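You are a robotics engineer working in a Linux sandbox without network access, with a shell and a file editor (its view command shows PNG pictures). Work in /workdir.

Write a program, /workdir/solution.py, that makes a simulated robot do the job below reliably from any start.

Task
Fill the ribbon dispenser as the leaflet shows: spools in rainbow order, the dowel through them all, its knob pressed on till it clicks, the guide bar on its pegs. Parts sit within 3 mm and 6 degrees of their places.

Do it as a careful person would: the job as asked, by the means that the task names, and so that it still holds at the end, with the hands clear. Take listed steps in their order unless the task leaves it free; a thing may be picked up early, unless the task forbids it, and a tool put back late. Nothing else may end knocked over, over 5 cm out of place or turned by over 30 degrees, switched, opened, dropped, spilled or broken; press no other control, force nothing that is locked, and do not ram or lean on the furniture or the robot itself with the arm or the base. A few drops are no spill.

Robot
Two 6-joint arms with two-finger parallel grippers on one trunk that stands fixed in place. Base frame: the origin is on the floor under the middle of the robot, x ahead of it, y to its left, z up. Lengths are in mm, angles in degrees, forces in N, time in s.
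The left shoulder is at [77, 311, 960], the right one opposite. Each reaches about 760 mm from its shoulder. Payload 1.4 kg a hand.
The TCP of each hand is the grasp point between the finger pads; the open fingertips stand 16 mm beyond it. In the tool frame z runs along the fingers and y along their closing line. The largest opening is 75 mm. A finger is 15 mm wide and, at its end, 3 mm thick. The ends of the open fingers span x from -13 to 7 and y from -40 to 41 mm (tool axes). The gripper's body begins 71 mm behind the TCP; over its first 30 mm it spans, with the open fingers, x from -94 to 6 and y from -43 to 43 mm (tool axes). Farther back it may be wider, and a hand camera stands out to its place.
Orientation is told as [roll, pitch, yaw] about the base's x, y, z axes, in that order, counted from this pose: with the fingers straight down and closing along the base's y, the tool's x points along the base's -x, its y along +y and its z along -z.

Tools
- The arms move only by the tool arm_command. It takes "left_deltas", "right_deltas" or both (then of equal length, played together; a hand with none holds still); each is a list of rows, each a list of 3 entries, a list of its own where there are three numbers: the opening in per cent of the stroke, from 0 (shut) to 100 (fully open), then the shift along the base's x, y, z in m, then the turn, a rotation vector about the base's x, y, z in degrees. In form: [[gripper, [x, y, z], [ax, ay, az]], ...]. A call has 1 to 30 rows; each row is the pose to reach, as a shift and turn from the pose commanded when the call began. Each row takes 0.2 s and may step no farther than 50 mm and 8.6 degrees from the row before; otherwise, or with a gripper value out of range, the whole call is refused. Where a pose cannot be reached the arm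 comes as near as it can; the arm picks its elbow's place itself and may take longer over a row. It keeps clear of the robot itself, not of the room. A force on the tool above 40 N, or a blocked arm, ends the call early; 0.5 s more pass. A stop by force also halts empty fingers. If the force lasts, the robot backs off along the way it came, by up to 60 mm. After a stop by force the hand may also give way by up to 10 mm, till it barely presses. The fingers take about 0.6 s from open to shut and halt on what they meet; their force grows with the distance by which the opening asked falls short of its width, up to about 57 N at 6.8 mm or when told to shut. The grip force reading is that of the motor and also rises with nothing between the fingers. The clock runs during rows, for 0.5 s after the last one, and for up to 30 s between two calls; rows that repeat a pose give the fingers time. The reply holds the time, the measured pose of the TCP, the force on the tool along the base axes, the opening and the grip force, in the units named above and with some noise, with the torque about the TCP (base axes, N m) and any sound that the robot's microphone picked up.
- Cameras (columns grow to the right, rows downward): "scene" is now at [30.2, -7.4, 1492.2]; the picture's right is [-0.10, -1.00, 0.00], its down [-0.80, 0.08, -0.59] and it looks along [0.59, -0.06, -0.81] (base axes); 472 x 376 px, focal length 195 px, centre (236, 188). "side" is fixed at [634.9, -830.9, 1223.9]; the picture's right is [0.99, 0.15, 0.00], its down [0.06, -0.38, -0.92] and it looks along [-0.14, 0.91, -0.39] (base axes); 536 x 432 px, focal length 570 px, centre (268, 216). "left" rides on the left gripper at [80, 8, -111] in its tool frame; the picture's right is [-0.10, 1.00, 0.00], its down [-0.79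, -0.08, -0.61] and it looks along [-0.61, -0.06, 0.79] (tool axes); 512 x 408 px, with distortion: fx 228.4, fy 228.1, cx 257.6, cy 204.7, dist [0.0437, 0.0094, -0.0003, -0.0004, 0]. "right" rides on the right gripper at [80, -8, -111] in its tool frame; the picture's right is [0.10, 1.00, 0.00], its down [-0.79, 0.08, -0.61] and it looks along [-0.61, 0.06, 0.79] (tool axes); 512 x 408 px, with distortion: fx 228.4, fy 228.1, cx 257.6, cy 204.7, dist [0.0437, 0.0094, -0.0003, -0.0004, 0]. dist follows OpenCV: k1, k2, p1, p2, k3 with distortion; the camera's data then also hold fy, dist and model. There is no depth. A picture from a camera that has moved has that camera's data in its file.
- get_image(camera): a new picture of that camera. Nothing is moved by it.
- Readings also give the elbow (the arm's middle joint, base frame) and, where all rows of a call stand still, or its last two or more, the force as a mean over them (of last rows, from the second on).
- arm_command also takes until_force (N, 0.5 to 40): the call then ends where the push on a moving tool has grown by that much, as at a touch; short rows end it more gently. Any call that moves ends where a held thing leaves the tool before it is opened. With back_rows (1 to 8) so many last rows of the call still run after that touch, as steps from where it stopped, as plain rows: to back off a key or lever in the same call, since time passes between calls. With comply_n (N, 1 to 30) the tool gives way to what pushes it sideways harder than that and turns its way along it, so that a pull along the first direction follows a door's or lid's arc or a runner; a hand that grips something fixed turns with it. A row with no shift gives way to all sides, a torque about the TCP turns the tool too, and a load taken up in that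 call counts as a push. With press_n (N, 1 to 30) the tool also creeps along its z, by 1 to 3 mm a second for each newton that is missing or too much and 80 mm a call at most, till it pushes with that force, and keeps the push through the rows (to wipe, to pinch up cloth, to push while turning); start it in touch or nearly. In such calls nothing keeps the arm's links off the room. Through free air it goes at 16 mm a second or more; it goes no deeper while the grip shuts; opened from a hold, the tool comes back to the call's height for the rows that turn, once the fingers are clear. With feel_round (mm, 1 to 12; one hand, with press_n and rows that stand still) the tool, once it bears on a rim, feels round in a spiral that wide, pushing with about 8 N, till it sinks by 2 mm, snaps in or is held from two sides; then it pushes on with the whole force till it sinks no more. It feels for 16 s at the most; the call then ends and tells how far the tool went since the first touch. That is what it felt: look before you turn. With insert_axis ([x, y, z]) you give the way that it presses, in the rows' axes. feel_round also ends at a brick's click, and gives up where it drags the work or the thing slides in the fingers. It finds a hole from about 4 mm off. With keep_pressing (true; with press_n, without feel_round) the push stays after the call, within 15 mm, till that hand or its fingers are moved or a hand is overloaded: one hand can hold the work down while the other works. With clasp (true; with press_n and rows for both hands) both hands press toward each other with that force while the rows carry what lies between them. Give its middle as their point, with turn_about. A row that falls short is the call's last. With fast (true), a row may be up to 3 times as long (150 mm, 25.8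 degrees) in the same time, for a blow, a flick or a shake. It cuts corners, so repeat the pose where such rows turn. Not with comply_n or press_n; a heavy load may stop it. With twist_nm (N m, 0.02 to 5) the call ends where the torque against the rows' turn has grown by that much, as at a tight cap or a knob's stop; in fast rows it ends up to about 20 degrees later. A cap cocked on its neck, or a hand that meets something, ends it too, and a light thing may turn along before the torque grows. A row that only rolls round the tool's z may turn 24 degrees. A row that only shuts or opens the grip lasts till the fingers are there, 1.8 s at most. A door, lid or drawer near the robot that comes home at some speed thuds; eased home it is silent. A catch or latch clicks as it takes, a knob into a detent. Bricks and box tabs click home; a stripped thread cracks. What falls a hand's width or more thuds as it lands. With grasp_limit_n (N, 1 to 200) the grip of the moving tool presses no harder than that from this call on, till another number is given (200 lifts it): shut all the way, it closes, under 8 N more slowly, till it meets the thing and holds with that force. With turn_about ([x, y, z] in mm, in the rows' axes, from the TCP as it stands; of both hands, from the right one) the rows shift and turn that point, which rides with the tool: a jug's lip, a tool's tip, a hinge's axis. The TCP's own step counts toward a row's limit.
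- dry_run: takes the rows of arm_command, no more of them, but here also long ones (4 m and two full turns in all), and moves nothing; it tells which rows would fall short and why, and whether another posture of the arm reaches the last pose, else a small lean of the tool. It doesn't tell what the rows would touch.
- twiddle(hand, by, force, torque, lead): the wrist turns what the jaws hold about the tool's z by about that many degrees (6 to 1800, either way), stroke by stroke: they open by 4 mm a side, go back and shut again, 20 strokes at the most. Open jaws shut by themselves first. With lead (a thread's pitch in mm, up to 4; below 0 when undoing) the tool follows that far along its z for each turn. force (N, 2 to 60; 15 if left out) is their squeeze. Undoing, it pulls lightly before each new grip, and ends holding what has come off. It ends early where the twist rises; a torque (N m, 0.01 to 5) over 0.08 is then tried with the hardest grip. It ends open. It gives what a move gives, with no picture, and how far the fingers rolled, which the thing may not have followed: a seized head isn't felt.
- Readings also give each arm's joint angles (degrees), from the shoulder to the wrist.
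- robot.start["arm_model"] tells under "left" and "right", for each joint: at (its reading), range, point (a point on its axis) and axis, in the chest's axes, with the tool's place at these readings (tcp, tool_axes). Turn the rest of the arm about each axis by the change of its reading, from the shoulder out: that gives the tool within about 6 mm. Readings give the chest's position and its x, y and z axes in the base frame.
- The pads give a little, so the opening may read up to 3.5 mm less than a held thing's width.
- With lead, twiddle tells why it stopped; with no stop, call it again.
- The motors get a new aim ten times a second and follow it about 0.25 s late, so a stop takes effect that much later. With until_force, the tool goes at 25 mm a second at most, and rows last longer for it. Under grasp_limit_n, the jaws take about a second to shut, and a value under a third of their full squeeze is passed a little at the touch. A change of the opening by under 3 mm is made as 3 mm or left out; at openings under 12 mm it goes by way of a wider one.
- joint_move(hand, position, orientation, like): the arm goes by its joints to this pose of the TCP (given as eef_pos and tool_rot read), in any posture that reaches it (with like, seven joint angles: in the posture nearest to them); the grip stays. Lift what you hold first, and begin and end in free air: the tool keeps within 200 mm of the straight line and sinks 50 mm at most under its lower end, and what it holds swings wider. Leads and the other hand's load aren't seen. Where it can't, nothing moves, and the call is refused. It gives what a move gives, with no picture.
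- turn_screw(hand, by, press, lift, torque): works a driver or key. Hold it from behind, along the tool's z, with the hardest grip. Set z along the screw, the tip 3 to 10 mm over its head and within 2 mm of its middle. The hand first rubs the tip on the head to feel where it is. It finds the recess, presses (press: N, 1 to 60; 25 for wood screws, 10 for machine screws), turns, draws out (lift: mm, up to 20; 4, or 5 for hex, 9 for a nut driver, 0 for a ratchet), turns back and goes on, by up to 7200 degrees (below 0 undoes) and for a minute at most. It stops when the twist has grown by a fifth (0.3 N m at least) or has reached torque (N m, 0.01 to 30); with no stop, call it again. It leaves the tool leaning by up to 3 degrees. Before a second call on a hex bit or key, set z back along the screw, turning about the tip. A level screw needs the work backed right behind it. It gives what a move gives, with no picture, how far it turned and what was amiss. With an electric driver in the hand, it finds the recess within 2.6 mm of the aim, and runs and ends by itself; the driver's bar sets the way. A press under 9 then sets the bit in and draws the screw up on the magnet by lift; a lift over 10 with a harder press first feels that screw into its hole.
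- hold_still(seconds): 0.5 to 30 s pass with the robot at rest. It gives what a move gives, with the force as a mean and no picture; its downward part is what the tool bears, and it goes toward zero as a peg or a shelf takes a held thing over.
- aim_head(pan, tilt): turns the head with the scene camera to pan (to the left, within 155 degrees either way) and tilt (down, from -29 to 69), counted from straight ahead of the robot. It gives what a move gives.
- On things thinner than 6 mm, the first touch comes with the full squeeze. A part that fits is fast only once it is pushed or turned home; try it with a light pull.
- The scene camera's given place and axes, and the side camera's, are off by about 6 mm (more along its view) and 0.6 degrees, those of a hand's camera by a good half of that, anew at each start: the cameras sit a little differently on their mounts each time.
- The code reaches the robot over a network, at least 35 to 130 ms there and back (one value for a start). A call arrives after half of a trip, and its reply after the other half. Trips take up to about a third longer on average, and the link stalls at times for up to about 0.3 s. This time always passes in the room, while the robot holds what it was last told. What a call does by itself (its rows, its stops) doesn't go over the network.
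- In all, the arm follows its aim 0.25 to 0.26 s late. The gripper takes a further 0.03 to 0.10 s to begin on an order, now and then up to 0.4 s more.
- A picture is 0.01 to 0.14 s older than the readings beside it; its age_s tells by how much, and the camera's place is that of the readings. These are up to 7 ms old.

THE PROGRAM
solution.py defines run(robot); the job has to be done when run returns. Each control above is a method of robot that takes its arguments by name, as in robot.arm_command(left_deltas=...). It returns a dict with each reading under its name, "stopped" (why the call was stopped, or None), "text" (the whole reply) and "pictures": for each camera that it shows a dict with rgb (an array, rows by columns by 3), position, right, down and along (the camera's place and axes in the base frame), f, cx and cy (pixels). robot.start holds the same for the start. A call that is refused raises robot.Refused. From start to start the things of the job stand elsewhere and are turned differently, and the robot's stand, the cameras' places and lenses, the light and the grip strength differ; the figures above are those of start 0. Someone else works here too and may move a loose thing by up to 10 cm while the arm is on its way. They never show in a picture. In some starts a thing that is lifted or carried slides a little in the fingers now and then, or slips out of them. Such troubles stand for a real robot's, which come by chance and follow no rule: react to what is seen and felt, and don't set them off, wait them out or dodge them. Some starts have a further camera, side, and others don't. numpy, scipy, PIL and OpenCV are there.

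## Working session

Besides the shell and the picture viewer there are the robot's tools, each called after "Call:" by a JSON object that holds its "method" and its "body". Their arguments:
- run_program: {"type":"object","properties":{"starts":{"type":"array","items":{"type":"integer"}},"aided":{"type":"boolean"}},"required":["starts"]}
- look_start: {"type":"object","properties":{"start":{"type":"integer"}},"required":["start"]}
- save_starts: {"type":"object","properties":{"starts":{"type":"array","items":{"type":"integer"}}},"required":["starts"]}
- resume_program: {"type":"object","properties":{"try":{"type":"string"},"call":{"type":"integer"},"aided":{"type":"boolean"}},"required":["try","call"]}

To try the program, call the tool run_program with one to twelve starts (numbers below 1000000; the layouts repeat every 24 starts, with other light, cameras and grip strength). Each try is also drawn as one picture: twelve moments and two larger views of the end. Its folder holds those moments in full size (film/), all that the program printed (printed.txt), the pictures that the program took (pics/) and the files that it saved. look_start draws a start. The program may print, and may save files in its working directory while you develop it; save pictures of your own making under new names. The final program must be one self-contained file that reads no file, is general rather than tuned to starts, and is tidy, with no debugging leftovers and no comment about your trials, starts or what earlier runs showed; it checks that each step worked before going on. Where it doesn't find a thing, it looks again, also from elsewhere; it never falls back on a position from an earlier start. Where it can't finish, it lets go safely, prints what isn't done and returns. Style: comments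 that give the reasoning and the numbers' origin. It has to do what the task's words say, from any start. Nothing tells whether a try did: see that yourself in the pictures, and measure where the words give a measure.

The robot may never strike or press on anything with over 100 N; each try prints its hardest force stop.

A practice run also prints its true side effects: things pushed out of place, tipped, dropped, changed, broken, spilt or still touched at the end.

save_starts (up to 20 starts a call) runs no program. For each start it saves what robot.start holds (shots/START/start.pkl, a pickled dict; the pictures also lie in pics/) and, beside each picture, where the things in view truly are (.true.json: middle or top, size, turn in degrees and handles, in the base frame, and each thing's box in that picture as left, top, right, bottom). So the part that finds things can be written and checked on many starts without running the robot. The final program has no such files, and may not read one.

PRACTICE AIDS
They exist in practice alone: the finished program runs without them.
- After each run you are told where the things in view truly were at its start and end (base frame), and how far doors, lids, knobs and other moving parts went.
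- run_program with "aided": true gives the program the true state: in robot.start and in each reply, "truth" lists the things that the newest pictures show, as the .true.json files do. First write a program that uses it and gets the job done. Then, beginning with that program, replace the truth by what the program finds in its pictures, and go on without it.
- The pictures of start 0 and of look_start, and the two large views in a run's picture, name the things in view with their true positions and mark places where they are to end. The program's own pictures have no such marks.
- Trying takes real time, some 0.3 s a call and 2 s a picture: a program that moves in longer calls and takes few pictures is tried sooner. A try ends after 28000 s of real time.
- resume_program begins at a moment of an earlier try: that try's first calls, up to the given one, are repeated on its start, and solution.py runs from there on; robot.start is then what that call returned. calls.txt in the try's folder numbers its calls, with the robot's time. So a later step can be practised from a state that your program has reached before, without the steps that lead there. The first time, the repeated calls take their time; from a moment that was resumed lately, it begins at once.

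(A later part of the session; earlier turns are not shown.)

```bash
cd /workdir && cat s/c_picture.py && sed -n 1,235p s/d_world.py
```

```text
# ------------------------------------------------------------------------------------- pictures

GRIPPER_TINT = np.array([1.06, 1, 0.935])  # the colours are balanced so that the gripper's black has this tint


def chroma(rgb):
    total = rgb.sum(-1) + 12
    red, green, blue = np.moveaxis(rgb, -1, 0)
    return np.stack([(red - blue) / total, (2 * green - red - blue) / total], -1)


def unlike(seen, expected, room=0):
    """Below 1 where a chroma may be the expected one. Shade and gloss pale a colour, but hardly turn its hue."""
    colour, off = expected - CHROMA[PAINT['black']], seen - expected
    paler = (off * unit(colour)).sum(-1) ** 2
    hue = (off ** 2).sum(-1) - paler
    return paler / (0.042 + 0.33 * norm(colour) + room) ** 2 + hue / (0.042 + 0.09 * norm(colour) + room) ** 2


def sample(image, uv):
    """The image between its pixels. The points are folded into rows, as remap takes no long ones."""
    flat = np.asarray(uv, np.float32).reshape(-1, 2)
    rows = np.vstack([flat, np.zeros((256 - len(flat) % 256, 2), np.float32)]).reshape(-1, 256, 2)
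    values = cv2.remap(image, rows, None, cv2.INTER_LINEAR, borderMode=cv2.BORDER_REPLICATE)
    return values.reshape(-1, *image.shape[2:])[:len(flat)].reshape(*uv.shape[:-1], *image.shape[2:])


def steepest(profiles):
    """Where in each row of colours, sampled every half pixel, the change is, counted from its middle."""
    way = unit(profiles[:, -3:].mean(1) - profiles[:, :3].mean(1))
    weight = np.maximum((np.diff(profiles, axis=1) * way[:, None]).sum(-1), 0) ** 2 * [0.3, 0.7, 1, 1, 1, 1, 0.7, 0.3]
    return (weight * (np.arange(8) - 3.5) / 2).sum(1) / (weight.sum(1) + 1e-9)


class Picture:
    """A hand camera's picture. Points and rays are in the camera's frame."""

    def __init__(self, hand, data):
        self.hand, self.rgb = hand, data['rgb'].astype(np.float32)
        self.size = np.array(self.rgb.shape[1::-1])
        # The given centre counts from the first pixel's corner, OpenCV from its middle.
        self.matrix = np.array([[data['f'], 0, data['cx'] - 0.5], [0, data.get('fy', data['f']), data['cy'] - 0.5], [0, 0, 1]])
        self.dist = np.array(data.get('dist', np.zeros(5)), float)
        self.chroma = self.light = self.blind = None

    def project(self, points):
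        x, y = np.moveaxis(np.clip(points[..., :2] / np.maximum(points[..., 2:], 1), -3, 3), -1, 0)
        k1, k2, p1, p2, k3 = self.dist
        r2 = x * x + y * y
        grow = 1 + r2 * (k1 + r2 * (k2 + r2 * k3))
        bent = np.stack([x * grow + 2 * p1 * x * y + p2 * (r2 + 2 * x * x), y * grow + p1 * (r2 + 2 * y * y) + 2 * p2 * x * y], -1)
        return bent * np.diag(self.matrix)[:2] + self.matrix[:2, 2]

    def rays(self, uv):
        xy = cv2.undistortPoints(np.array(uv, float).reshape(-1, 1, 2), self.matrix, self.dist).reshape(-1, 2)
        return unit(np.c_[xy, np.ones(len(xy))])

    def grid(self, pitch, low=(0, 0), high=(np.inf, np.inf)):
        spans = [np.arange(a, b, pitch) for a, b in zip(np.maximum(low, 0), np.minimum(high, self.size))]
        return np.stack(np.meshgrid(*spans), -1)

    def balance(self, gains, black, inner, outer):
        """Sets the colours, and the brightness in units of the gripper's. Blind are the picture's frame, the
        gripper's model (inner), and whatever is black near it (outer), each with its blurred edge."""
        self.rgb *= gains
        soft = cv2.GaussianBlur(self.rgb, (0, 0), 0.7)
        self.chroma, self.light = chroma(soft), soft.mean(-1) / np.float32(black)
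        black = outer & (self.light < 1.6) & (norm(self.chroma - CHROMA[PAINT['black']]) < 0.05)
        blind = inner | cv2.morphologyEx(black.astype(np.uint8), cv2.MORPH_OPEN, np.ones((5, 5)))
        blind[:2] = blind[-2:] = blind[:, :2] = blind[:, -2:] = 1
        self.blind = cv2.dilate(blind, np.ones((5, 5))).astype(np.float32)

    def sees(self, points):
        return (sample(self.blind, self.project(points)) == 0) & (points[..., 2] > 40)

    def across(self, points, directions):
        """The pixels of edge points, and the unit vectors across the edges there."""
        uv = self.project(points)
        along = unit(self.project(points + 0.1 * directions) - uv)
        return uv, np.c_[along[:, 1], -along[:, 0]]

    def profiles(self, uv, normal, reach):
        steps = np.arange(-reach - 2, reach + 2.01, 0.5)
        line, along = uv[:, None] + steps[:, None] * normal[:, None], normal[:, None, ::-1] * [1, -1]
        return steps[4:-4], np.mean([sample(self.rgb, line + aside * along) for aside in (-0.8, 0, 0.8)], 0)

    def best_edges(self, offsets, profiles, score, reach):
        """The best score in each row, with a liking for the near ones; and whether it is an edge at all."""
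        best = (np.minimum(score, 1 + 0.1 * score) * np.exp(-0.5 * (offsets / (reach + 0.5)) ** 2)).argmax(1)
        rows = np.arange(len(best))
        found = (score[rows, best] > 0.25) & (best > 0) & (best < len(offsets) - 1)
        return offsets[best] + steepest(profiles[rows[:, None], best[:, None] + np.arange(9)]), found

    def paint_edges(self, uv, normal, before, after, reach):
        """How far along each normal the one paint gives way to the other.

        The search goes by chroma, so that shadows' edges don't count; only holes are told by darkness."""
        offsets, rgb = self.profiles(uv, normal, reach)
        seen = np.concatenate([chroma(rgb), 0.12 * np.log(rgb.mean(-1, keepdims=True) + 10)], -1)
        change = np.c_[CHROMA[after] - CHROMA[before], 0.07 * (1.0 * (before == PAINT['hole']) - (after == PAINT['hole']))]
        size = norm(change)[:, None]
        score = ((seen[:, 6:-2] - seen[:, 2:-6]) * change[:, None]).sum(-1) / size ** 2
        for paint, near, far in ((before, seen[:, 1:-7], seen[:, :-8]), (after, seen[:, 7:-1], seen[:, 8:])):
            score *= np.exp(-0.35 * unlike((near + far)[..., :2] / 2, CHROMA[paint, None], 0.15 * size))
        return self.best_edges(offsets, rgb, score, reach)

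    def finger_edges(self, uv, normal, reach):
        """How far along each normal the black of a finger ends."""
        offsets, rgb = self.profiles(uv, normal, reach)
        light = np.log(rgb.mean(-1) + 8)
        even = np.abs(light[:, 1:-7] - light[:, :1]) < 0.3
        return self.best_edges(offsets, rgb, 1.5 * (light[:, 6:-2] - light[:, 2:-6]) * even, reach)

    def misfit(self, uv, expected, room):
        """0 where a pixel has the expected chroma, up to 1 where it has not, and a half where it can't tell."""
        seen, hidden = np.split(sample(np.dstack([self.chroma, self.blind]), uv), [2], -1)
        return np.where(hidden[..., 0] > 0, 0.5, np.minimum(unlike(seen, expected, room), 1))

    def blobs(self, paint):
        """The middle pixel and the area of each patch of a paint."""
        mask = (unlike(self.chroma, CHROMA[PAINT[paint]]) < (0.7 if paint == 'white' else 1.2)) & (self.blind == 0)
        mask &= self.light > (1.7 if paint == 'white' else 0.5)
        mask = cv2.morphologyEx(mask.astype(np.uint8), cv2.MORPH_OPEN, np.ones((2, 2)))
        mask = cv2.morphologyEx(mask, cv2.MORPH_CLOSE, np.ones((7, 7)))
        _, _, stats, middles = cv2.connectedComponentsWithStats(mask)
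        return middles[1:], stats[1:, cv2.CC_STAT_AREA]


# ---------------------------------------------------------------------------------------- world

# The ways in which a part can lie: a turn from its own frame, its middle's height over the table,
# how unsure that height and its tilt are, and the headings worth trying.
LIES = {'cradle': [((0, 0, 0), 0, 0.05, 0.02, range(0, 360, 30))],
        'spool': [((0, 0, 0), 34, 0.7, 0.7, range(0, 180, 30)), ((0, 0, 0), 29, 4, 3, range(0, 180, 30)), ((0, 90, 0), 11.1, 2, 3, [0])],
        'bar': [((0, 0, 0), 10, 0.2, 0.2, range(0, 180, 20)), ((90, 0, 0), 8, 0.5, 0.5, range(0, 360, 20))],
        'dowel': [((0, 0, 0), 19, 1.5, 0.5, range(0, 360, 15)), ((0, -2, 0), 11, 1.5, 1, range(0, 360, 15))],
        'knob': [((0, 90, 0), 10, 0.3, 0.5, [0]), ((0, -90, 0), 10, 0.3, 0.5, [0]), ((0, 0, 0), 11, 0.5, 1, range(0, 360, 45))]}
# The paint that gives a part away, and the least and most of it (mm2) that one view shows.
MARKS = {'cradle': ('white', 1200, 22000), 'bar': ('pink', 600, 7000), 'dowel': ('teal', 120, 900), 'knob': ('teal', 120, 900),
         **{colour: (colour, 250, 3500) for colour in RAINBOW}}
# An arm's errors, with the spread expected of each. The task gives 2 to 6 degrees for the whole arm
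# and some 3 mm for a camera, more along its view. Sag is in degrees per N m; the slack of a joint
# follows its last direction ('slack') or its load ('hang'); 'drift' is what is left at one posture.
ARM_ERRORS = {'offset': [2.5] * 6, 'foot': [5, 5, 5, 0.7, 0.7, 0.01], 'sag': [0.01, 0.08, 0.3, 0.6, 1, 1],
              'slack': [0.15, 0.05, 0.08, 0.08, 0.1, 0.1], 'hang': [0.01, 0.01, 0.05, 0.15, 0.15, 0.15],
              'mount': [2, 2, 5, 0.5, 0.5, 0.5], 'drift': [0.08] * 6}


def kind(name):
    return 'spool' if name in RAINBOW else name


def spread(mm, degrees):
    return np.diag(np.r_[np.broadcast_to(mm, 3), np.broadcast_to(degrees, 3)] ** 2.0)


def along(T, covariance):
    """A pose's covariance, from the base's axes to its own."""
    axes = np.kron(np.eye(2), T[:3, :3])
    return axes.T @ covariance @ axes


class Sighting:
    """A part's pose in a camera's frame, the information that the picture holds on it (in the part's
    own axes), the share of its edges that were found, and how many were looked for."""

    def __init__(self, place, information, pull, share, count):
        self.place, self.information, self.pull, self.share, self.count = place, information, pull, share, count


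class World:
    """A Kalman filter over both arms' errors and the poses of all parts."""

    def __init__(self, tools):
        blocks = [(hand, error) for hand in SIDE for error in ARM_ERRORS] + list(SHAPES)
        self.at = {block: slice(6 * i, 6 * i + 6) for i, block in enumerate(blocks)}
        self.x = np.zeros(6 * len(blocks))
        self.P = np.diag(np.r_[np.ravel(list(ARM_ERRORS.values()) * 2), np.zeros(6 * len(SHAPES))] ** 2)
        self.q = {hand: joints_at(hand, tools[hand]) for hand in SIDE}
        self.way = {hand: np.zeros(6) for hand in SIDE}  # which way each joint last went, -1 to 1
        self.opening = {hand: STROKE for hand in SIDE}
        self.casts = {hand: [] for hand in SIDE}
        self.parts = {}  # name: (what it rides on: 'table', 'cradle' or a hand, its pose there before corrections)
        self.beds = {}  # name: the pose of its holder or rest, once the part has left it
        self.bedded = set()
        self.misses = dict.fromkeys(SHAPES, 0)  # pictures in a row that should have shown the part and did not
        self.random = np.random.default_rng(0)

    # Where things are.

    def joint_errors(self, hand, q, way, x):
        offset, sag, slack, hang, drift = (x[..., self.at[hand, name]] for name in ('offset', 'sag', 'slack', 'hang', 'drift'))
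        loads = joint_loads(hand, q)
        return offset + sag * loads + slack * way + hang * np.tanh(loads / 0.05) + drift

    def foot(self, hand, x):
        return shift(FOOT[hand]) @ twist(x[..., self.at[hand, 'foot']]) @ shift(-FOOT[hand])

    def tool(self, hand, x=None, q=None):
        """Where the tool truly is, now or at the readings q."""
        x, q = self.x if x is None else x, self.q[hand] if q is None else q
        return self.foot(hand, x) @ tool_at(hand, q + self.joint_errors(hand, q, self.way[hand], x))

    def readings_for(self, hand, T, way=0):
        """The joint readings at which the tool truly has the pose T."""
        q = true = joints_at(hand, inv(self.foot(hand, self.x)) @ T)
        for _ in range(2):
            q = true - self.joint_errors(hand, q, way, self.x)
        return q

    def lens(self, hand, x=None):
        """The camera's pose in the tool's frame."""
        return LENS[hand] @ twist((self.x if x is None else x)[..., self.at[hand, 'mount']])

    def camera(self, hand, x=None):
        return self.tool(hand, x) @ self.lens(hand, x)

    def pose(self, name, x=None):
        if name == 'table':
            return np.eye(4)
        if name in SIDE:
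            return self.tool(name, x)
        carrier, place = self.parts[name]
        return self.pose(carrier, x) @ place @ twist((self.x if x is None else x)[..., self.at[name]])

    def between(self, one, two):
        return inv(self.pose(one)) @ self.pose(two)

    def carrier(self, name):
        return self.parts[name][0] if name in self.parts else None

    def load(self, hand):
        return next((name for name in self.parts if self.carrier(name) == hand), None)

    def gripper(self, hand):
        return gripper_shape(round(self.opening[hand]))

    def scene(self):
        scene = {name: (SHAPES[name], self.pose(name)) for name in self.parts if self.knows(name)}
        scene.update({name + ' bed': (BEDS[name], T) for name, T in self.beds.items()})
        scene.update({name + ' bed': (BEDS[name], self.pose(name)) for name in self.bedded})
        scene.update({hand: (self.gripper(hand), self.tool(hand)) for hand in SIDE}, platform=(PLATFORM, np.eye(4)))
        return scene

    # What happens to them.

    def put(self, name, carrier, T, covariance):
        """From now on the part rides on the carrier, and starts from the pose T (base frame)."""
        if name in self.bedded and carrier != 'table':
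            self.beds[name] = self.pose(name)
        self.bedded.discard(name)
        at = self.at[name]
        self.x[at], self.P[at], self.P[:, at] = 0, 0, 0
        self.parts[name], self.misses[name] = (carrier, inv(self.pose(carrier)) @ T), 0
        self.add_doubt(name, covariance)

    def add_doubt(self, name, covariance):
        # A round part's turn about its own axis can't be seen and doesn't matter.
        free = np.array([1, 1, 1, name in ('cradle', 'bar'), 1, 1], float)
        self.P[self.at[name], self.at[name]] += covariance * np.outer(free, free)

    def nudge(self, name, mm, degrees):
        """The part may have moved by so much; on the table or between two pads it can only slide and spin."""
        if self.carrier(name) == 'table':
            self.add_doubt(name, along(self.pose(name), spread([mm, mm, 0], [0, 0, degrees])))
        elif self.carrier(name) in SIDE:
            self.add_doubt(name, along(self.parts[name][1], spread([mm, mm / 20, mm], [degrees / 20, degrees, degrees / 20])))
        else:
            self.add_doubt(name, spread(mm, degrees))

    def knows(self, name):
        return name in self.parts and self.misses[name] < 2

    def lose(self, name):
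        """The part is not where it was thought to be. That place is kept as a hint for the search."""
        if name != 'cradle':
            self.put(name, 'table', self.pose(name), spread(30, 30))
        self.misses[name] = 2

    def arm_moved(self, hand, q, way):
        """What was learnt of the drift fades as the joints go on: half of it in some 10 degrees."""
        at, kept = self.at[hand, 'drift'], np.exp(-norm(q - self.q[hand]) / 30 - np.abs(way - self.way[hand]) / 8)
        self.x[at] *= kept
        self.P[at] *= kept[:, None]
        self.P[:, at] *= kept
        self.P[at, at] += np.diag((1 - kept ** 2) * np.square(ARM_ERRORS['drift']))
        self.q[hand], self.way[hand] = q, way

    # Learning from a picture.

    def linearise(self, place):
        """A pose that is given as a function of the state, and how the state moves it along its own axes."""
        places = place(self.x + np.vstack([np.zeros_like(self.x), 1e-4 * np.eye(len(self.x))]))
        return places[0], twist_of(inv(places[0]) @ places[1:]).T / 1e-4

    def doubt(self, place):
        """The covariance of the position of such a pose."""
        J = self.linearise(place)[1][:3]
        return J @ self.P @ J.T

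    def pin(self, place, within):
        """Learns that such a pose lies at the origin, to within so many mm along each axis."""
        now, J = self.linearise(place)
        J = now[:3, :3] @ J[:3]
        gain = self.P @ J.T @ np.linalg.inv(J @ self.P @ J.T + np.diag(np.square(within)))
        kept = np.eye(len(self.x)) - gain @ J
        self.x, self.P = self.x - gain @ now[:3, 3], kept @ self.P @ kept.T + gain * np.square(within) @ gain.T

    def in_camera(self, hand, name):
        return self.linearise(lambda x: inv(self.camera(hand, x)) @ self.pose(name, x))

    def learn(self, hand, name, sighting):
        """The iterated Kalman update. Returns the new state and covariance, and the surprise (chi square)."""
        before, place = self.x, sighting.place
        # However many edges agree, the model and the lens are only good to this much.
        far, size = norm(place[:3, 3]), np.ptp(SHAPES[name].corners, axis=0).max() if name in SHAPES else 75
        floor, ray = spread(0.1 + 0.0005 * far, (5 + 0.03 * far) / size), np.r_[unit(inv(place)[:3, 3]), 0, 0, 0]
        capped = np.linalg.inv(np.eye(6) + sighting.information @ (floor + np.outer(ray, ray) * (0.2 * far / size) ** 2))
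        information, pull = capped @ sighting.information, capped @ sighting.pull
        for _ in range(4):
            now, J = self.in_camera(hand, name)
            off = twist_of(inv(place) @ now) + J @ (before - self.x)
            gain = np.linalg.inv(np.eye(6) + information @ J @ self.P @ J.T)
            force = pull + information @ off
            change = self.P @ J.T @ gain @ force
            settled, self.x = np.abs(before - change - self.x).max() < 0.05, before - change
            if settled:
                break
        surprise = force @ np.linalg.solve(information + 1e-3 * np.eye(6), gain @ force)
        covariance = self.P - self.P @ J.T @ gain @ information @ J @ self.P
        after, self.x = self.x, before
        return after, (covariance + covariance.T) / 2, surprise

    def fit(self, picture, place, prior, points, targets, normals, width, biases):
        """Moves a pose, within its prior (mean, covariance), till its edge points lie on their targets.
        Each column of `biases` is an error that the edges may share, in pixels."""
        mean, stiffness = prior[0], np.linalg.inv(prior[1] + 1e-6 * np.eye(6))
        for last in (False, False, False, True):
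            offs = [((picture.project(apply(place, points + d)) - targets) * normals).sum(1) for d in (0, *0.01 * np.eye(3))]
            slope = (np.transpose(offs[1:]) - offs[0][:, None]) / 0.01
            rows = np.c_[slope, np.radians(np.cross(points, slope))]
            weight = 1 / (1 + (offs[0] / width) ** 2) / 0.4 ** 2  # an edge is found to 0.4 pixels
            shared = biases.T * weight
            weighted = rows.T * weight - (shared @ rows).T @ np.linalg.solve(shared @ biases + np.eye(len(shared)), shared)
            information, pull = weighted @ rows, weighted @ offs[0]
            if last:
                return place, information, pull, offs[0]
            place = place @ twist(-np.linalg.solve(information + stiffness, pull + stiffness @ twist_of(inv(mean) @ place)))

    def scene_as_if(self, hand, name, place):
        """The camera's pose and the scene, with the state bent as little as puts the part at that place."""
        before = self.x
        self.x = self.learn(hand, name, Sighting(place, 1e4 * np.eye(6), np.zeros(6), 0, 0))[0]
        camera, scene = self.camera(hand), self.scene()
        self.x = before
        scene[name] = (SHAPES[name], camera @ place)
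        return camera, scene

    def probes(self, picture, name, camera, scene):
        """The part's edge points that the picture should show between two different paints: the points,
        their directions, the two paints, and for a silhouette the side on which the part ends."""
        place = inv(camera) @ scene[name][1]
        points, directions = SHAPES[name].outline(inv(place)[:3, 3])
```

```bash
cd /workdir && sed -n 236,460p s/d_world.py && cat s/g_grasps.py
```

```text
        uv, normal = picture.across(apply(place, points), directions @ place[:3, :3].T)
        # Edges on the table are left out: the shadow there makes a part look larger.
        keep = np.flatnonzero(picture.sees(apply(place, points)) & (apply(scene[name][1], points)[:, 2] > TABLE_Z + 2))
        keep = keep[np.unique(np.c_[uv[keep] // 2, np.abs(normal[keep, 0]) > 0.7], axis=0, return_index=True)[1]]
        points, directions, uv, normal = points[keep], directions[keep], uv[keep], normal[keep]
        if not len(keep):
            return points, directions, keep, keep, keep
        rays = picture.rays(np.vstack([uv + pixels * normal for pixels in (-1.6, -0.4, 0.4, 1.6)])) @ camera[:3, :3].T
        depth, paint, owner = (values.reshape(4, -1) for values in cast(camera[:3, 3], rays, scene))
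        steps = norm(np.diff(CHROMA[paint], axis=0))
        keep = (steps[[0, 2]].max(0) < 0.35 * steps[1]) & (paint != PAINT['black']).all(0)
        keep &= (depth[1:3].min(0) > norm(apply(place, points)) - 4) & (owner[1:3] == name).any(0)
        outward = np.where((owner[1] != owner[2]), np.where(owner[1] == name, 1, -1), np.trunc(np.clip((depth[2] - depth[1]) / 4, -1, 1)))
        return points[keep], directions[keep], paint[1, keep], paint[2, keep], outward[keep]

    def sight(self, picture, name, place, prior):
        """Fits the part's edges, starting from a place that is right to a few pixels."""
        for reach in (4, 2):
            points, directions, before, after, outward = self.probes(picture, name, *self.scene_as_if(picture.hand, name, place))
            if len(points) < 10:
                return Sighting(place, np.zeros((6, 6)), np.zeros(6), 0, len(points))
            # A strong colour bleeds into a weak one and a bright part into its ground, by some 0.2 pixels;
            # and the part may be 0.1 mm stouter or slimmer than its model.
            biases = np.c_[0.2 * np.sign(norm(CHROMA[before]) - norm(CHROMA[after])), 0.15 * outward,
                           0.1 * outward * picture.matrix[0, 0] / apply(place, points)[:, 2]]
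            for reach in (reach, reach - 0.5):
                uv, normal = picture.across(apply(place, points), directions @ place[:3, :3].T)
                offset, found = picture.paint_edges(uv, normal, before, after, reach)
                place, information, pull, offs = self.fit(picture, place, prior, points[found], (uv + offset[:, None] * normal)[found],
                                                          normal[found], reach / 3, biases[found])
        return Sighting(place, information, pull, (np.abs(offs) < 0.9).sum() / len(points), len(points))

    def match_colours(self, picture, name, place, covariance, scene, rounds=(400, 150, 150, 100)):
        """Draws places from a prior, ever nearer to those where the part's colours and the mat around it
        fit the picture. Returns the best place and its misfit."""
        camera = scene[name][1] @ inv(place)
        box = picture.project(apply(place, SHAPES[name].corners))
        pitch = max(1.0, np.sqrt(np.prod(np.minimum(np.ptp(box, axis=0), 300) + 12) / 2000))
        uv = picture.grid(pitch, box.min(0) - 6, box.max(0) + 6)
        if uv.size < 50:
            return place, 1
        rays = picture.rays(uv)
        depth, paint, owner = cast(camera[:3, 3], rays @ camera[:3, :3].T, {key: scene[key] for key in scene if key not in SIDE})
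        own = np.isin(owner, [key for key in scene if name in (key, self.carrier(key))])
        near = cv2.dilate(own.reshape(uv.shape[:2]).astype(np.uint8), np.ones((2 * int(4 / pitch) + 3,) * 2)).ravel() > 0
        if own.sum() < 10:
            return place, 1
        depth = np.where(own, depth, np.median(depth[own]))
        # The lens blurs neighbouring paints into each other, so there the colour is less certain.
        crisp = CHROMA[paint].reshape(*uv.shape[:2], 2)
        mixed, squares = (cv2.GaussianBlur(values, (0, 0), max(1.1 / pitch, 0.5)).reshape(-1, 2) for values in (crisp, crisp ** 2))
        room = 0.4 * np.sqrt(np.abs(squares - mixed ** 2).sum(1))
        groups = [own & (paint == p) for p in np.unique(paint[own])] + [near & ~own]
        picked = np.concatenate([self.random.choice(np.flatnonzero(group), int(np.clip(250 * group.sum() / near.sum(), 10, 70)))
                                 for group in groups if group.sum() > 3])
        points = apply(inv(place), rays[picked] * depth[picked, None])
        root, best, width = np.linalg.cholesky(covariance + 1e-6 * np.eye(6)), np.zeros((1, 6)), 1.2
        for count in rounds:
            draws = np.vstack([best, best[self.random.integers(len(best), size=count)] + width * self.random.normal(size=(count, 6))])
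            misfit = picture.misfit(picture.project(apply(place @ twist(draws @ root.T), points)), mixed[picked], room[picked]).mean(1)
            order = np.argsort(misfit + 0.002 * norm(draws) ** 2)
            best, width = draws[order[:6]], width / 2.7
        return place @ twist(root @ best[0]), misfit[order[0]]

    def expected(self, hand, name):
        """The part's place in the camera's frame and its covariance, with room for a nudge."""
        place, J = self.in_camera(hand, name)
        return place, J @ self.P @ J.T + spread(0.5, 60 / np.ptp(SHAPES[name].corners, axis=0).max())

    def accept(self, hand, name, sighting):
        x, P, surprise = self.learn(hand, name, sighting)
        if surprise > 25:
            self.nudge(name, 3, 3)
            x, P, surprise = self.learn(hand, name, sighting)
        self.x, self.P = x, P

    def follow(self, picture, name):
        """Looks for a part about where it should be."""
        place, covariance = prior = self.expected(picture.hand, name)
        corners = SHAPES[name].corners
        if picture.sees(apply(place, corners)).sum() < 3 or norm(place[:3, 3]) > 750:
            return Sighting(place, None, None, 0, 0)
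        draws = twist(self.random.multivariate_normal(np.zeros(6), covariance, 20))
        if np.median(norm(picture.project(apply(place @ draws, corners)) - picture.project(apply(place, corners)))) > 2.5:
            place = self.match_colours(picture, name, place, covariance, self.scene())[0]
        return self.sight(picture, name, place, prior)

    def fork(self):
        world = copy.copy(self)
        for field in ('x', 'P', 'q', 'opening', 'parts', 'beds', 'bedded', 'misses'):
            setattr(world, field, getattr(self, field).copy())
        return world

    def follow_further(self, picture, name, poor):
        """The part fits poorly where it should be. Has it been pushed, or has it slid in the fingers?"""
        world = self.fork()
        world.nudge(name, 6, 8)
        sighting = world.follow(picture, name)
        if sighting.count < 14 or sighting.share <= max(poor.share + 0.12, 0.5):
            return poor
        self.P = world.P
        return sighting

    def suppose(self, name, lie, T):
        """A copy of the world in which the part lies in that way, near T or anywhere else on the table."""
        world = self.fork()
        mm, degrees = LIES[kind(name)][lie][2:4]
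        world.put(name, 'table', T, along(T, spread([150, 150, mm], [degrees, degrees, 30])))
        if lie == 0 and name in BEDS and name not in self.beds:
            world.bedded.add(name)
        return world

    def guesses(self, picture, name, lies):
        """The part laid on each patch of its paint, in each way: misfit, lie, place and its covariance."""
        (paint, least, most), camera = MARKS[name], self.camera(picture.hand)
        own = [name, *([name + ' bed'] if name in self.bedded else [])]
        others = {key: value for key, value in self.scene().items() if key not in own and self.carrier(key) != name}
        for middle, area in zip(*picture.blobs(paint)):
            sight = picture.rays(middle)[0]
            ray = camera[:3, :3] @ sight
            far = (TABLE_Z + 20 - camera[2, 3]) / min(ray[2], -1e-3)
            if not (0 < far < 650 and ray[2] < -0.35 and least < area * (far / picture.matrix[0, 0]) ** 2 * sight[2] ** 3 < most):
                continue
            rays = picture.rays(middle + 3 * np.array([[0, 0], [1, 1], [1, -1], [-1, 1], [-1, -1]])) @ camera[:3, :3].T
            _, seen, owner = cast(camera[:3, 3], rays, others)
            if ((seen == PAINT[paint]) & (owner != 'knob')).sum() > 2 or area < 20:
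                continue
            for lie in lies:
                rotation, height, _, _, headings = LIES[kind(name)][lie]
                where = camera[:3, 3] + ray * (TABLE_Z + max(height, 10) - camera[2, 3]) / ray[2]
                T = turn(rotation, [*where[:2], TABLE_Z + height])
                world = self.suppose(name, lie, T)
                near = {key: value for key, value in others.items() if norm(value[1][:3, 3] - where) < 90 and key != 'knob'}
                group = {key: (shape, inv(T) @ place) for key, (shape, place) in world.scene().items() if key not in others}
                # What the patch tells: the part is about on its ray, and has about the heading tried.
                spin = np.outer(Z, Z) / (0.6 * (headings[-1] - headings[len(headings) - 2]) + 0.1) ** 2
                told = np.block([[(np.eye(3) - np.outer(ray, ray)) / {'cradle': 25, 'bar': 20, 'spool': 9}.get(kind(name), 3) ** 2, 0 * spin], [0 * spin, spin]])
                doubt = np.linalg.inv(np.linalg.inv(along(inv(T), world.expected(picture.hand, name)[1])) + told)
                for heading in headings:
                    T = pose(turn(heading * Z)[:3, :3] @ turn(rotation)[:3, :3], T[:3, 3])
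                    scene = {key: (shape, T @ place) for key, (shape, place) in group.items()}
                    place, misfit = self.match_colours(picture, name, inv(camera) @ T, along(T, doubt), {**near, **scene}, (80, 40))
                    yield misfit + 0.03 * lie, lie, T, place, along(T, doubt)

    def discover(self, picture, name, lies):
        """Looks for a part anywhere on the table."""
        best, score = None, 0.6
        for misfit, lie, T, place, doubt in sorted(self.guesses(picture, name, lies), key=lambda guess: guess[0])[:3]:
            if misfit > 0.6:
                break
            world = self.suppose(name, lie, T)
            for share in (0.5, 0.1):
                scene = world.scene_as_if(picture.hand, name, place)[1]
                place, misfit = self.match_colours(picture, name, place, share * doubt, scene, (150, 100, 80))
            sighting = world.sight(picture, name, place, world.expected(picture.hand, name))
            if misfit < 0.33 and sighting.count >= {'knob': 14, 'spool': 25}.get(kind(name), 50) and sighting.share > 0.6 and sighting.share + 0.4 - misfit > score:
                best, score = (world, sighting), sighting.share + 0.4 - misfit
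        if best:
            vars(self).update(vars(best[0]))
            self.accept(picture.hand, name, best[1])
            # From afar the dowel's head passes for the knob.
            if name == 'dowel' and self.knows('knob') and norm(self.between('dowel', 'knob')[:3, 3]) < 20:
                self.lose('knob')
        return bool(best)

    def fit_fingers(self, picture):
        """The outline of the open fingers tells how the camera sits on the hand."""
        a, b = FINGER_OUTLINE[:-1], FINGER_OUTLINE[1:]
        points = np.vstack([a + (b - a) * t for t in (0.2, 0.5, 0.8)]) + self.opening[picture.hand] / 2 * Y
        points, directions = np.vstack([points, points * [1, -1, 1]]), np.tile(unit(b - a), (3, 1))
        directions = np.vstack([directions, directions * [-1, 1, -1]])
        place, J = self.in_camera(picture.hand, picture.hand)
        prior = place, J @ self.P @ J.T + spread(0.3, 0.2)
        for reach in (10, 6, 3, 2):
            uv, normal = picture.across(apply(place, points), directions @ place[:3, :3].T)
            offset, found = picture.finger_edges(uv, normal, reach)
            place, information, pull, offs = self.fit(picture, place, prior, points[found], (uv + offset[:, None] * normal)[found],
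                                                      normal[found], reach / 3, np.zeros((found.sum(), 1)))
        if (np.abs(offs) < 0.9).sum() > 0.75 * len(points):
            # The outline's own errors are the same in every picture, so each counts for little.
            self.x, self.P, _ = self.learn(picture.hand, picture.hand, Sighting(place, information / 4, pull / 4, 1, len(offs)))
            return True
        return False

    def develop(self, picture):
        """Marks what the gripper hides, and takes the camera's colour cast from its black."""
        hand, uv = picture.hand, picture.grid(3)
        lens = self.lens(hand)
        seen = cast(lens[:3, 3] + 2000 * Z, picture.rays(uv) @ lens[:3, :3].T, {hand: (self.gripper(hand), shift(2000 * Z))})[2]
        gripper = (seen == hand).reshape(uv.shape[:2]).astype(np.uint8)
        inner, outer = (change(gripper, np.ones((size, size))).repeat(3, 0).repeat(3, 1)[:picture.size[1], :picture.size[0]] > 0
                        for change, size in ((cv2.erode, 3), (cv2.dilate, 9)))
        black = np.median(picture.rgb[inner], 0) + 0.5
        self.casts[hand].append(black / black.mean())
        picture.balance(GRIPPER_TINT / np.mean(self.casts[hand], 0), black.mean(), inner, outer)

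    def study(self, picture, wanted=()):
        """Learns all that a picture shows, and returns the names of the parts that it was sure of.
        Those that are wanted are also looked for in the ways in which a fallen part may lie."""
        hand, seen = picture.hand, set()
        if not self.load(hand) and self.opening[hand] > 30:
            self.fit_fingers(picture)
        self.develop(picture)
        for name in filter(self.knows, SHAPES):
            self.nudge(name, 0.05, 0.03)
            sighting = self.follow(picture, name)
            if sighting.count >= 14 and sighting.share < 0.7 and (name in wanted or self.carrier(name) in SIDE):
                sighting = self.follow_further(picture, name, sighting)
            if sighting.count >= 14 and sighting.share > 0.5:
                self.accept(hand, name, sighting)
                self.misses[name] = 0
                seen.add(name)
            elif sighting.count >= 25 and sighting.share < 0.35 and self.carrier(name) == 'table':
                self.misses[name] += 1
        for name in SHAPES:
            if name not in seen and (name in wanted or self.misses[name] or name not in self.parts):
                if self.discover(picture, name, range(len(LIES[kind(name)]) if name in wanted else 1)):
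                    seen.add(name)
        return seen


# --------------------------------------------------------------------------------------- grasps

def product(*stacks):
    """All products of one pose from each stack."""
    return functools.reduce(lambda a, b: (a[:, None] @ b).reshape(-1, 4, 4), (np.reshape(stack, (-1, 4, 4)) for stack in stacks))


class Grasps:
    """Ways to hold a part that is so wide between the pads: tool poses in its frame, each with a cost."""

    def __init__(self, width, poses, costs):
        self.width, self.poses, self.costs = width, poses, costs


def pinches(width, places, leans, pads, cost=0.0):
    """Closing along y on these places, leaning toward x, with these spots (x, z) of the pads.
    A grip near the fingertips costs, as it leaves less room for a slip."""
    poses = product(shift(places), turns(Y, leans), FLIPS, FINGERS_DOWN, shift([(-x, 0, -z) for x, z in pads]))
    return Grasps(width, poses, cost + np.resize([0.06 * max(z - 7, 0) for _, z in pads], len(poses)))


PRESS = 20.0
FLIPS, SPINS = turns(Z, [0, 180]), turns(X, np.arange(0, 360, 7.5))
# The turns that leave a part's look and fit unchanged, in its own frame.
SYMMETRY = {'spool': product(SPINS, FLIPS), 'dowel': SPINS, 'knob': SPINS, 'bar': FLIPS}
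# A spool is taken across its diameter and near the fingertips, where they are narrower than it is.
GRASPS = {'spool': [pinches(54, [(0, 0, 0)], range(0, 61, 10), [(-2, 7), (-5, 7), (-2, 10), (-5, 10)])],
          'dowel': [pinches(22, [(2, 0, 0)], range(-60, 61, 10), [(-3, 7), (-3, 10)]),
                    pinches(9, [(x, 0, 0) for x in (-62, -85, -110)], range(-45, 46, 15), [(-3, 8), (-3, 11)], 0.2)],
          'knob': [pinches(22, [(-3, 0, 0)], range(-90, -29, 5), [(-3, 8)])],
          'bar': [pinches(16, [(x, 0, 3) for x in (0, 20, 40)], range(-50, 51, 5), [(-3, 9)])]}


class Planner:
    """Rates ways to take and to set down a part. A rating of 1 is at ease, and 0 only just possible."""

    def __init__(self, room):
        self.room, self.world = room, room.world

    def rate(self, hand, T, stages, ignore, ease=0, push=0 * Z):
        """T holds the candidates. A stage is a shift in the base frame, a way back along the fingers,
        the opening, and what may be touched. At T the hand may have to push with some force."""
        shape, T = T.shape[:-2], T.reshape(-1, 4, 4)
        q = joints_at(hand, T)
        effort = torques(hand, links(hand, q), T[:, :3, 3], push) / STIFFNESS
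        left = np.flatnonzero((T[:, 2, 2] < 0.3) & (leeway(q) > -8))
        rating = np.zeros(len(T))
        rating[left] = 1
        if len(left):
            rating[left] = np.minimum(1, (leeway(self.world.readings_for(hand, T[left]) + effort[left]) - 2 + ease) / 10)
            left = left[rating[left] > 0]
        for by, back, opening, touched in stages:
            if not len(left):
                break
            poses = moved(T[left], by) @ shift(-back * Z)
            q = self.world.readings_for(hand, poses)
            rating[left] = np.minimum(rating[left], (leeway(q) - 2 + ease) / 10)
            poses, left = poses[rating[left] > 0], left[rating[left] > 0]
            if len(left):
                gap = self.room.clearance(hand, poses, min(opening, STROKE), None, (*touched, *ignore), 6.0)
                rating[left] = np.minimum(rating[left], (gap - 0.8 + ease) / 5)
                left = left[rating[left] > 0]
        # Of about equally easy poses, the one nearest to upright is best, or the one that a push bends least.
        cost = 0.03 * norm(effort) if push.any() else 0.3 * (1 + T[:, 2, 2])
        return np.where(rating > 0, np.sqrt(np.abs(rating)) - cost, -np.inf).reshape(shape)

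    def takings(self, hand, name, grasps, ignore=(), then=(15 * Z, 45 * Z), push=0 * Z):
        """For each grasp its best rating, and the tool's pose in the part's frame for that."""
        turned, width = SYMMETRY[kind(name)] @ grasps.poses[:, None], grasps.width
        stages = [(0 * Z, back, width + 6, []) for back in (0, 20, 50)] + [(by, 0, width, [name]) for by in (0 * Z, *then)]
        ratings = self.rate(hand, self.world.pose(name) @ turned, stages, ignore, 0, push)
        return ratings.max(1), turned[np.arange(len(turned)), ratings.argmax(1)]

    def settings(self, hand, name, grasps, ignore=(), ease=0):
        """For each grasp its best rating, and for that the part's pose in the cradle's frame when it is let go."""
        cradle, width = self.world.pose('cradle'), grasps.width
        seats, costs = HOMES[name] @ SYMMETRY[kind(name)], 0
        if name in RAINBOW:  # where the lower finger would meet the cradle, a spool may be let go a little early
            seats, costs = product(shift(np.outer([1, 5, 9], Z)), seats), np.repeat([0, 0.15, 0.3], len(seats))
        T = cradle @ seats @ grasps.poses[:, None]
        coming = {'dowel': [(225, 0, 40), (225, 0, 0)], 'knob': [(-45, 0, 0), (-20, 0, 0)]}.get(name, [(0, 0, 20), (0, 0, 60)])
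        stages = [(0 * Z, back, width + 5, [name]) for back in (0, 20, 45)] + [(0 * Z, 0, width, [name])]
        stages += [(cradle[:3, :3] @ by, 0, width, [name]) for by in coming]
        if name == 'dowel':
            short = self.shortfall(grasps)
            T, costs = moved(T, (short[:, None] * cradle[:3, 0])[:, None]), 0.5 * (short > 0)[:, None]
            stages[-2:] = [(cradle[:3, :3] @ by, 0, width, [name]) for by in ((225 - short.min(), 0, 40), (225 - short.min(), 0, 0))]
        ratings = self.rate(hand, T, stages, ignore, ease, PRESS * cradle[:3, 0] * (name == 'knob')) - costs
        return ratings.max(1), seats[ratings.argmax(1)]

    @staticmethod
    def shortfall(grasps):
        """How far from home the dowel is when the fingers that hold it come within 4 mm of the end plate."""
        balls = gripper_balls(grasps.width)
        points = apply(grasps.poses, balls[:, :3])
        ahead = np.where(norm(points[..., 1:]) - balls[:, 3] < 34, balls[:, 3] - points[..., 0], -np.inf)
        return np.maximum(0, ahead.max(1) - 10 + 4)
```

```bash
cd /workdir && cat s/h_hands.py
```

```text
# ---------------------------------------------------------------------------------------- hands

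# Places on the table within the arms' reach, for keeping track of a search.
SPOTS = np.array([(x, y, TABLE_Z + 20.0) for x in range(120, 800, 30) for y in range(-600, 900, 30)])


def course(*legs):
    """Rows on straight legs from zero. A leg is its number of rows and the twist at its end."""
    ends = [np.zeros(6)] + [np.array(end, float) for _, end in legs]
    return np.vstack([np.linspace(a, b, rows + 1)[1:] for (rows, _), a, b in zip(legs, ends, ends[1:])])


class Hands:
    """Moving, looking, gripping and letting go."""

    def __init__(self, robot):
        self.rig = Rig(robot)
        self.world = self.rig.world
        self.room = Room(self.world)
        self.planner = Planner(self.room)
        self.unseen = np.ones(len(SPOTS))

    # Moving.

    def go(self, hand, path, give=7.0):
        """Follows a path, and returns by how many mm the hand fell short. The arm yields some 5 mm for
        each newton, so falling short by more than `give` means that it has met something."""
        world = self.world
        stopped, load = self.rig.follow(hand, path), world.load(hand)
        if load and world.opening[hand] < 3:
            world.lose(load)
            raise Failed(f'the {load} slipped out of the {hand} hand')
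        short = norm((tool_at(hand, path[-1]) - tool_at(hand, world.q[hand]))[:3, 3])
        if stopped or short > give:
            self.rig.relax(hand)
            raise Failed(f'the {hand} hand was held up {short:.0f} mm short' + f' ({stopped})' * bool(stopped))
        return short

    def path_through(self, hand, poses):
        """The readings for poses that begin at the present one. The joints' slack follows their way."""
        way = self.world.way[hand]
        last = self.rig.ways(hand, self.world.readings_for(hand, poses, way))[-1]
        path = self.world.readings_for(hand, poses, np.linspace(way, last, len(poses)))
        if leeway(path[-1]) < -1:
            raise Failed(f'the {hand} hand is at the end of its reach')
        return path

    def slide(self, hand, T, step=12.0, give=7.0):
        """Straight to a pose, by so many mm a row."""
        return self.go(hand, paced(hand, self.path_through(hand, line(self.world.tool(hand), T, 12)), step, step / 3), give)

    def travel(self, hand, q):
        if np.abs(q - self.world.q[hand]).max() > 1.5:
            self.go(hand, self.room.route(hand, q), 12)

    def come(self, hand, T):
        """To a pose, by whatever way is free."""
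        q = self.world.readings_for(hand, T)
        if leeway(q) < -1:
            raise Failed(f'the {hand} hand is at the end of its reach')
        self.travel(hand, q)

    def park(self, hand):
        self.travel(hand, PARKED[hand])

    def trim(self, hand, T, points, within):
        """Brings points of the tool's frame to where the pose T puts them, to within so many mm."""
        world, bias = self.world, 0
        for _ in range(5):
            if norm(apply(world.tool(hand), points) - apply(T, points)).max() < within:
                return
            q = world.readings_for(hand, T)
            self.rig.shake(hand, q + bias)
            bias = np.clip(bias + 0.5 * (q - world.q[hand]), -0.3, 0.3)

    def wiggle(self, hand, pivot, twists):
        """Moves the tool by twists, one a row, about a point and along the cradle's axes."""
        frame = pose(self.world.pose('cradle')[:3, :3], pivot)
        return self.go(hand, self.path_through(hand, frame @ twist(twists) @ inv(frame) @ self.world.tool(hand)), 15)

    # Looking.

    def study(self, picture, wanted=()):
        world = self.world
        seen = world.study(picture, wanted)
        if sum(world.carrier(name) == 'cradle' for name in seen) > 2:  # the spools in it tell where it is
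            seen.add('cradle')
            world.misses['cradle'] = 0
        for name in seen:
            if world.carrier(name) == 'table':
                self.room.admit(name)
        spots = apply(inv(world.camera(picture.hand)), SPOTS)
        self.unseen *= 1 - 0.7 * (picture.sees(spots) & (norm(spots) < 550))
        return seen

    def look(self, hand, *wanted):
        """Takes a picture, and tells whether it shows all that is wanted."""
        return set(wanted) <= self.study(self.rig.picture(hand), wanted)

    def in_view(self, hand, q, points):
        """For each posture and point: is the point in the clear part of the picture, and how far is it?"""
        sights = apply(inv(self.world.tool(hand, q=q)), points) - LENS[hand][:3, 3]
        slopes = sights[..., :2] / np.maximum(sights[..., 2:], 1)
        return (slopes[..., 0] < 0) & (slopes[..., 0] > -0.62) & (np.abs(slopes[..., 1]) < 0.9), norm(sights)

    def search(self, names):
        """Looks over the table till the parts are found: first around where they were, or near the others."""
        world = self.world
        self.unseen[:] = np.maximum(self.unseen, 0.5 * any(name in world.parts for name in names))
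        for turn_ in range(16):
            missing = [name for name in names if not world.knows(name)]
            if not missing:
                return
            lost = [name for name in missing if name in world.parts]
            hints = [world.pose(name)[:2, 3] for name in lost or world.parts] or [(450, 100)]
            near = np.exp(-0.5 * (norm(SPOTS[:, None, :2] - hints).min(1) / (70 + 15 * turn_ if lost else 170)) ** 2)
            weights, options = self.unseen ** 2 * (near + 0.002), []
            for hand, target in itertools.product(SIDE, world.random.choice(SPOTS, 4, p=weights / weights.sum())):
                q = self.room.views(hand, target, 260, 420)
                q = q[self.room.clearance_at(hand, q) > 25] if len(q) else q
                if len(q):
                    T = world.tool(hand, q=q)
                    clear, far = self.in_view(hand, q, SPOTS)
                    # Steep views part the spools of a row best. The unknown is kept 110 mm below the gripper.
                    steep = np.clip((T[:, 2, 3:] - TABLE_Z + 100) / far - 0.45, 0, 0.35)
                    centres, radii = self.room.balls(hand, T, STROKE, self.room.held(hand))
                    gain = (clear * (far < 520) * steep) @ weights * ((centres[..., 2] - radii).min(1) > TABLE_Z + 110)
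                    gain *= (0.4 if world.load(hand) else 1) / (1 + norm(q - world.q[hand]) / 300)
                    options.append((gain.max(), hand, q[gain.argmax()]))
            gain, hand, q = max(options, key=lambda option: option[0], default=(0, None, None))
            if gain > 0:
                self.travel(hand, q)
                self.look(hand, *(missing if turn_ > 7 else lost))
        missing = [name for name in names if not world.knows(name)]
        if missing:
            raise Failed('not found: ' + ', '.join(missing))

    def viewpoint(self, hand, groups, near, liking, busy=()):
        """The posture with the freest sight of some groups of points, and its worth, to which liking(q, rays)
        adds. It keeps clear of the other arm's coming postures, `busy`."""
        world, other, points = self.world, OTHER[hand], np.vstack(groups)
        rooms = [self.room] + [self.room.supposing(other, posture) for posture in busy]
        scene = {name: entry for name, entry in world.scene().items() if name != hand}

        def best_of(q, count):
            eyes = apply(world.tool(hand, q=q), LENS[hand][:3, 3])
            clear, distance = self.in_view(hand, q, points)
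            for i, point in enumerate(points):
                rays, arm = unit(eyes - point), arm_balls(other, world.q[other]) - point
                reach = np.clip(rays @ arm.T, 0, distance[:, i, None])
                clear[:, i] &= cast(point + 4 * rays.mean(0), rays, scene)[0] > distance[:, i] - 10
                clear[:, i] &= norm(reach[..., None] * rays[:, None] - arm).min(1) > ARM_RADIUS
            shares = [group.mean(1) for group in np.split(clear, np.cumsum([len(group) for group in groups[:-1]], dtype=int), 1)]
            # From under 35 degrees the parts stand against things that have no model, not against the mat.
            rays = unit(points.mean(0) - eyes)
            worth = np.mean(shares, 0) + 0.5 * np.min(shares, 0) - np.abs(distance.mean(1) - near) / 500
            worth += liking(q, rays) - 5 * np.maximum(rays[:, 2] + 0.57, 0) - 0.3 * np.maximum(3 - leeway(q), 0)
            order = np.argsort(-worth)[:80]
            q, worth = q[order], worth[order] - sum(0.1 * np.maximum(24 - room.clearance_at(hand, q[order]), 0) for room in rooms)
            order = np.argsort(-worth)[:count]
            return q[order], worth[order]

        q, worth = best_of(np.vstack([world.q[hand], self.room.views(hand, points.mean(0), near - 30, near + 170)]), 8)
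        for degrees in (8, 4):
            q, worth = best_of(np.vstack([q, q.repeat(40, 0) + world.random.normal(0, degrees, (40 * len(q), 6))]), 5)
        return q[0], worth[0]

    def inspect(self, name, hand=None, like=None):
        """Looks closely at a part, if possible from a posture like the given one. Tells whether it was seen."""
        world, options = self.world, []
        points = np.array([world.pose(name)[:3, 3]]) + (45 * Z if name == 'cradle' else 0)
        for hand in [hand] if hand else [hand for hand in SIDE if world.carrier(name) != hand]:
            near = world.q[hand] if like is None else like
            q, worth = self.viewpoint(hand, [points], 220, lambda q, rays: -norm(q - near) / 200 - 0.4 * rays[:, 2])
            options.append((worth - 0.4 * bool(world.load(hand)), hand, q))
        _, hand, q = max(options, key=lambda option: option[0])
        self.travel(hand, q)
        return self.look(hand, name)

    def approach(self, hand, name, goal):
        """To the pose goal(), which depends on a part, and a look at that part. If the arm's errors there are
        still unsure by over 3 mm, it first looks from further off."""
        world = self.world
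        q = world.readings_for(hand, goal())
        if np.trace(world.doubt(lambda x: inv(world.tool(hand, x, q)) @ world.pose(name, x))) > 4 ** 2:
            self.confirm(name, self.inspect(name, hand, q))
        self.come(hand, goal())
        self.confirm(name, self.look(hand, name))

    def confirm(self, name, seen):
        if not seen:
            self.world.misses[name] += 1
            raise Failed(f'the {name} was not seen where it was expected')

    # Gripping.

    def close_on(self, hand, name, width, grasp):
        """Grips a part; `grasp` is the tool's pose in the part's frame."""
        world, rig = self.world, self.rig

        def goal(back=50):
            return world.pose(name) @ grasp @ shift(-back * Z)

        def gap(opening):
            return self.room.clearance(hand, np.array([goal(back) for back in (0, 20, 50)]), opening, None, [name], 6.0).min()

        openings = [min(width + extra, STROKE) for extra in (22, 16, 12, 9, 6)]
        rig.grip[hand] = max(openings, key=lambda opening: min(gap(opening), (opening - width) / 2))
        self.approach(hand, name, goal)
        for back in (22, 0):
            off = twist_of(inv(world.tool(hand)) @ goal(back + 25))
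            if norm(off[:3]) > 15 or norm(off[3:]) > 10 or gap(width + 6) < -0.5:
                raise Failed(f'the {name} lies otherwise than planned')
            self.slide(hand, goal(back))
            if back:
                self.look(hand, name)
        self.trim(hand, goal(0), np.zeros((1, 3)), 3)
        if abs(rig.set_grip(hand, 0) - width + 1.5) > 3.5:
            felt = world.opening[hand]
            self.let_go(hand, width + 8)
            world.nudge(name, 5, 8)
            raise Failed(f'the fingers shut to {felt:.0f} mm on the {name}')

    def hold(self, hand, name):
        """From now on the part rides on the hand. The pads have centred it and turned it parallel to them."""
        world = self.world
        place = world.between(hand, name)
        if name == 'bar':
            across = np.cross(place[:3, 1], Y) * np.sign(place[1, 1])
        else:
            across = np.cross(place[:3, 0], place[:3, 0] * [1, 0, 1])
        pinch = apply(place, (inv(place)[:3, 3] @ X) * X)
        place = shift(pinch * [1, 0, 1]) @ turn(np.degrees(across)) @ shift(-pinch) @ place
        lever = np.eye(6)
        lever[:3, 3:] = np.radians(np.cross(np.eye(3), place[:3, 3] - pinch * [1, 0, 1])).T
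        world.put(name, hand, world.tool(hand) @ place, along(place, lever @ spread([1.5, 0.3, 1.5], [0.6, 2, 0.6]) @ lever.T))

    def take(self, hand, name, width, grasp):
        self.close_on(hand, name, width, grasp)
        self.hold(hand, name)
        self.slide(hand, moved(self.world.tool(hand), 45 * Z))

    def let_go(self, hand, opening, back=45):
        self.rig.set_grip(hand, opening)
        self.slide(hand, self.world.tool(hand) @ shift(-back * Z))
```

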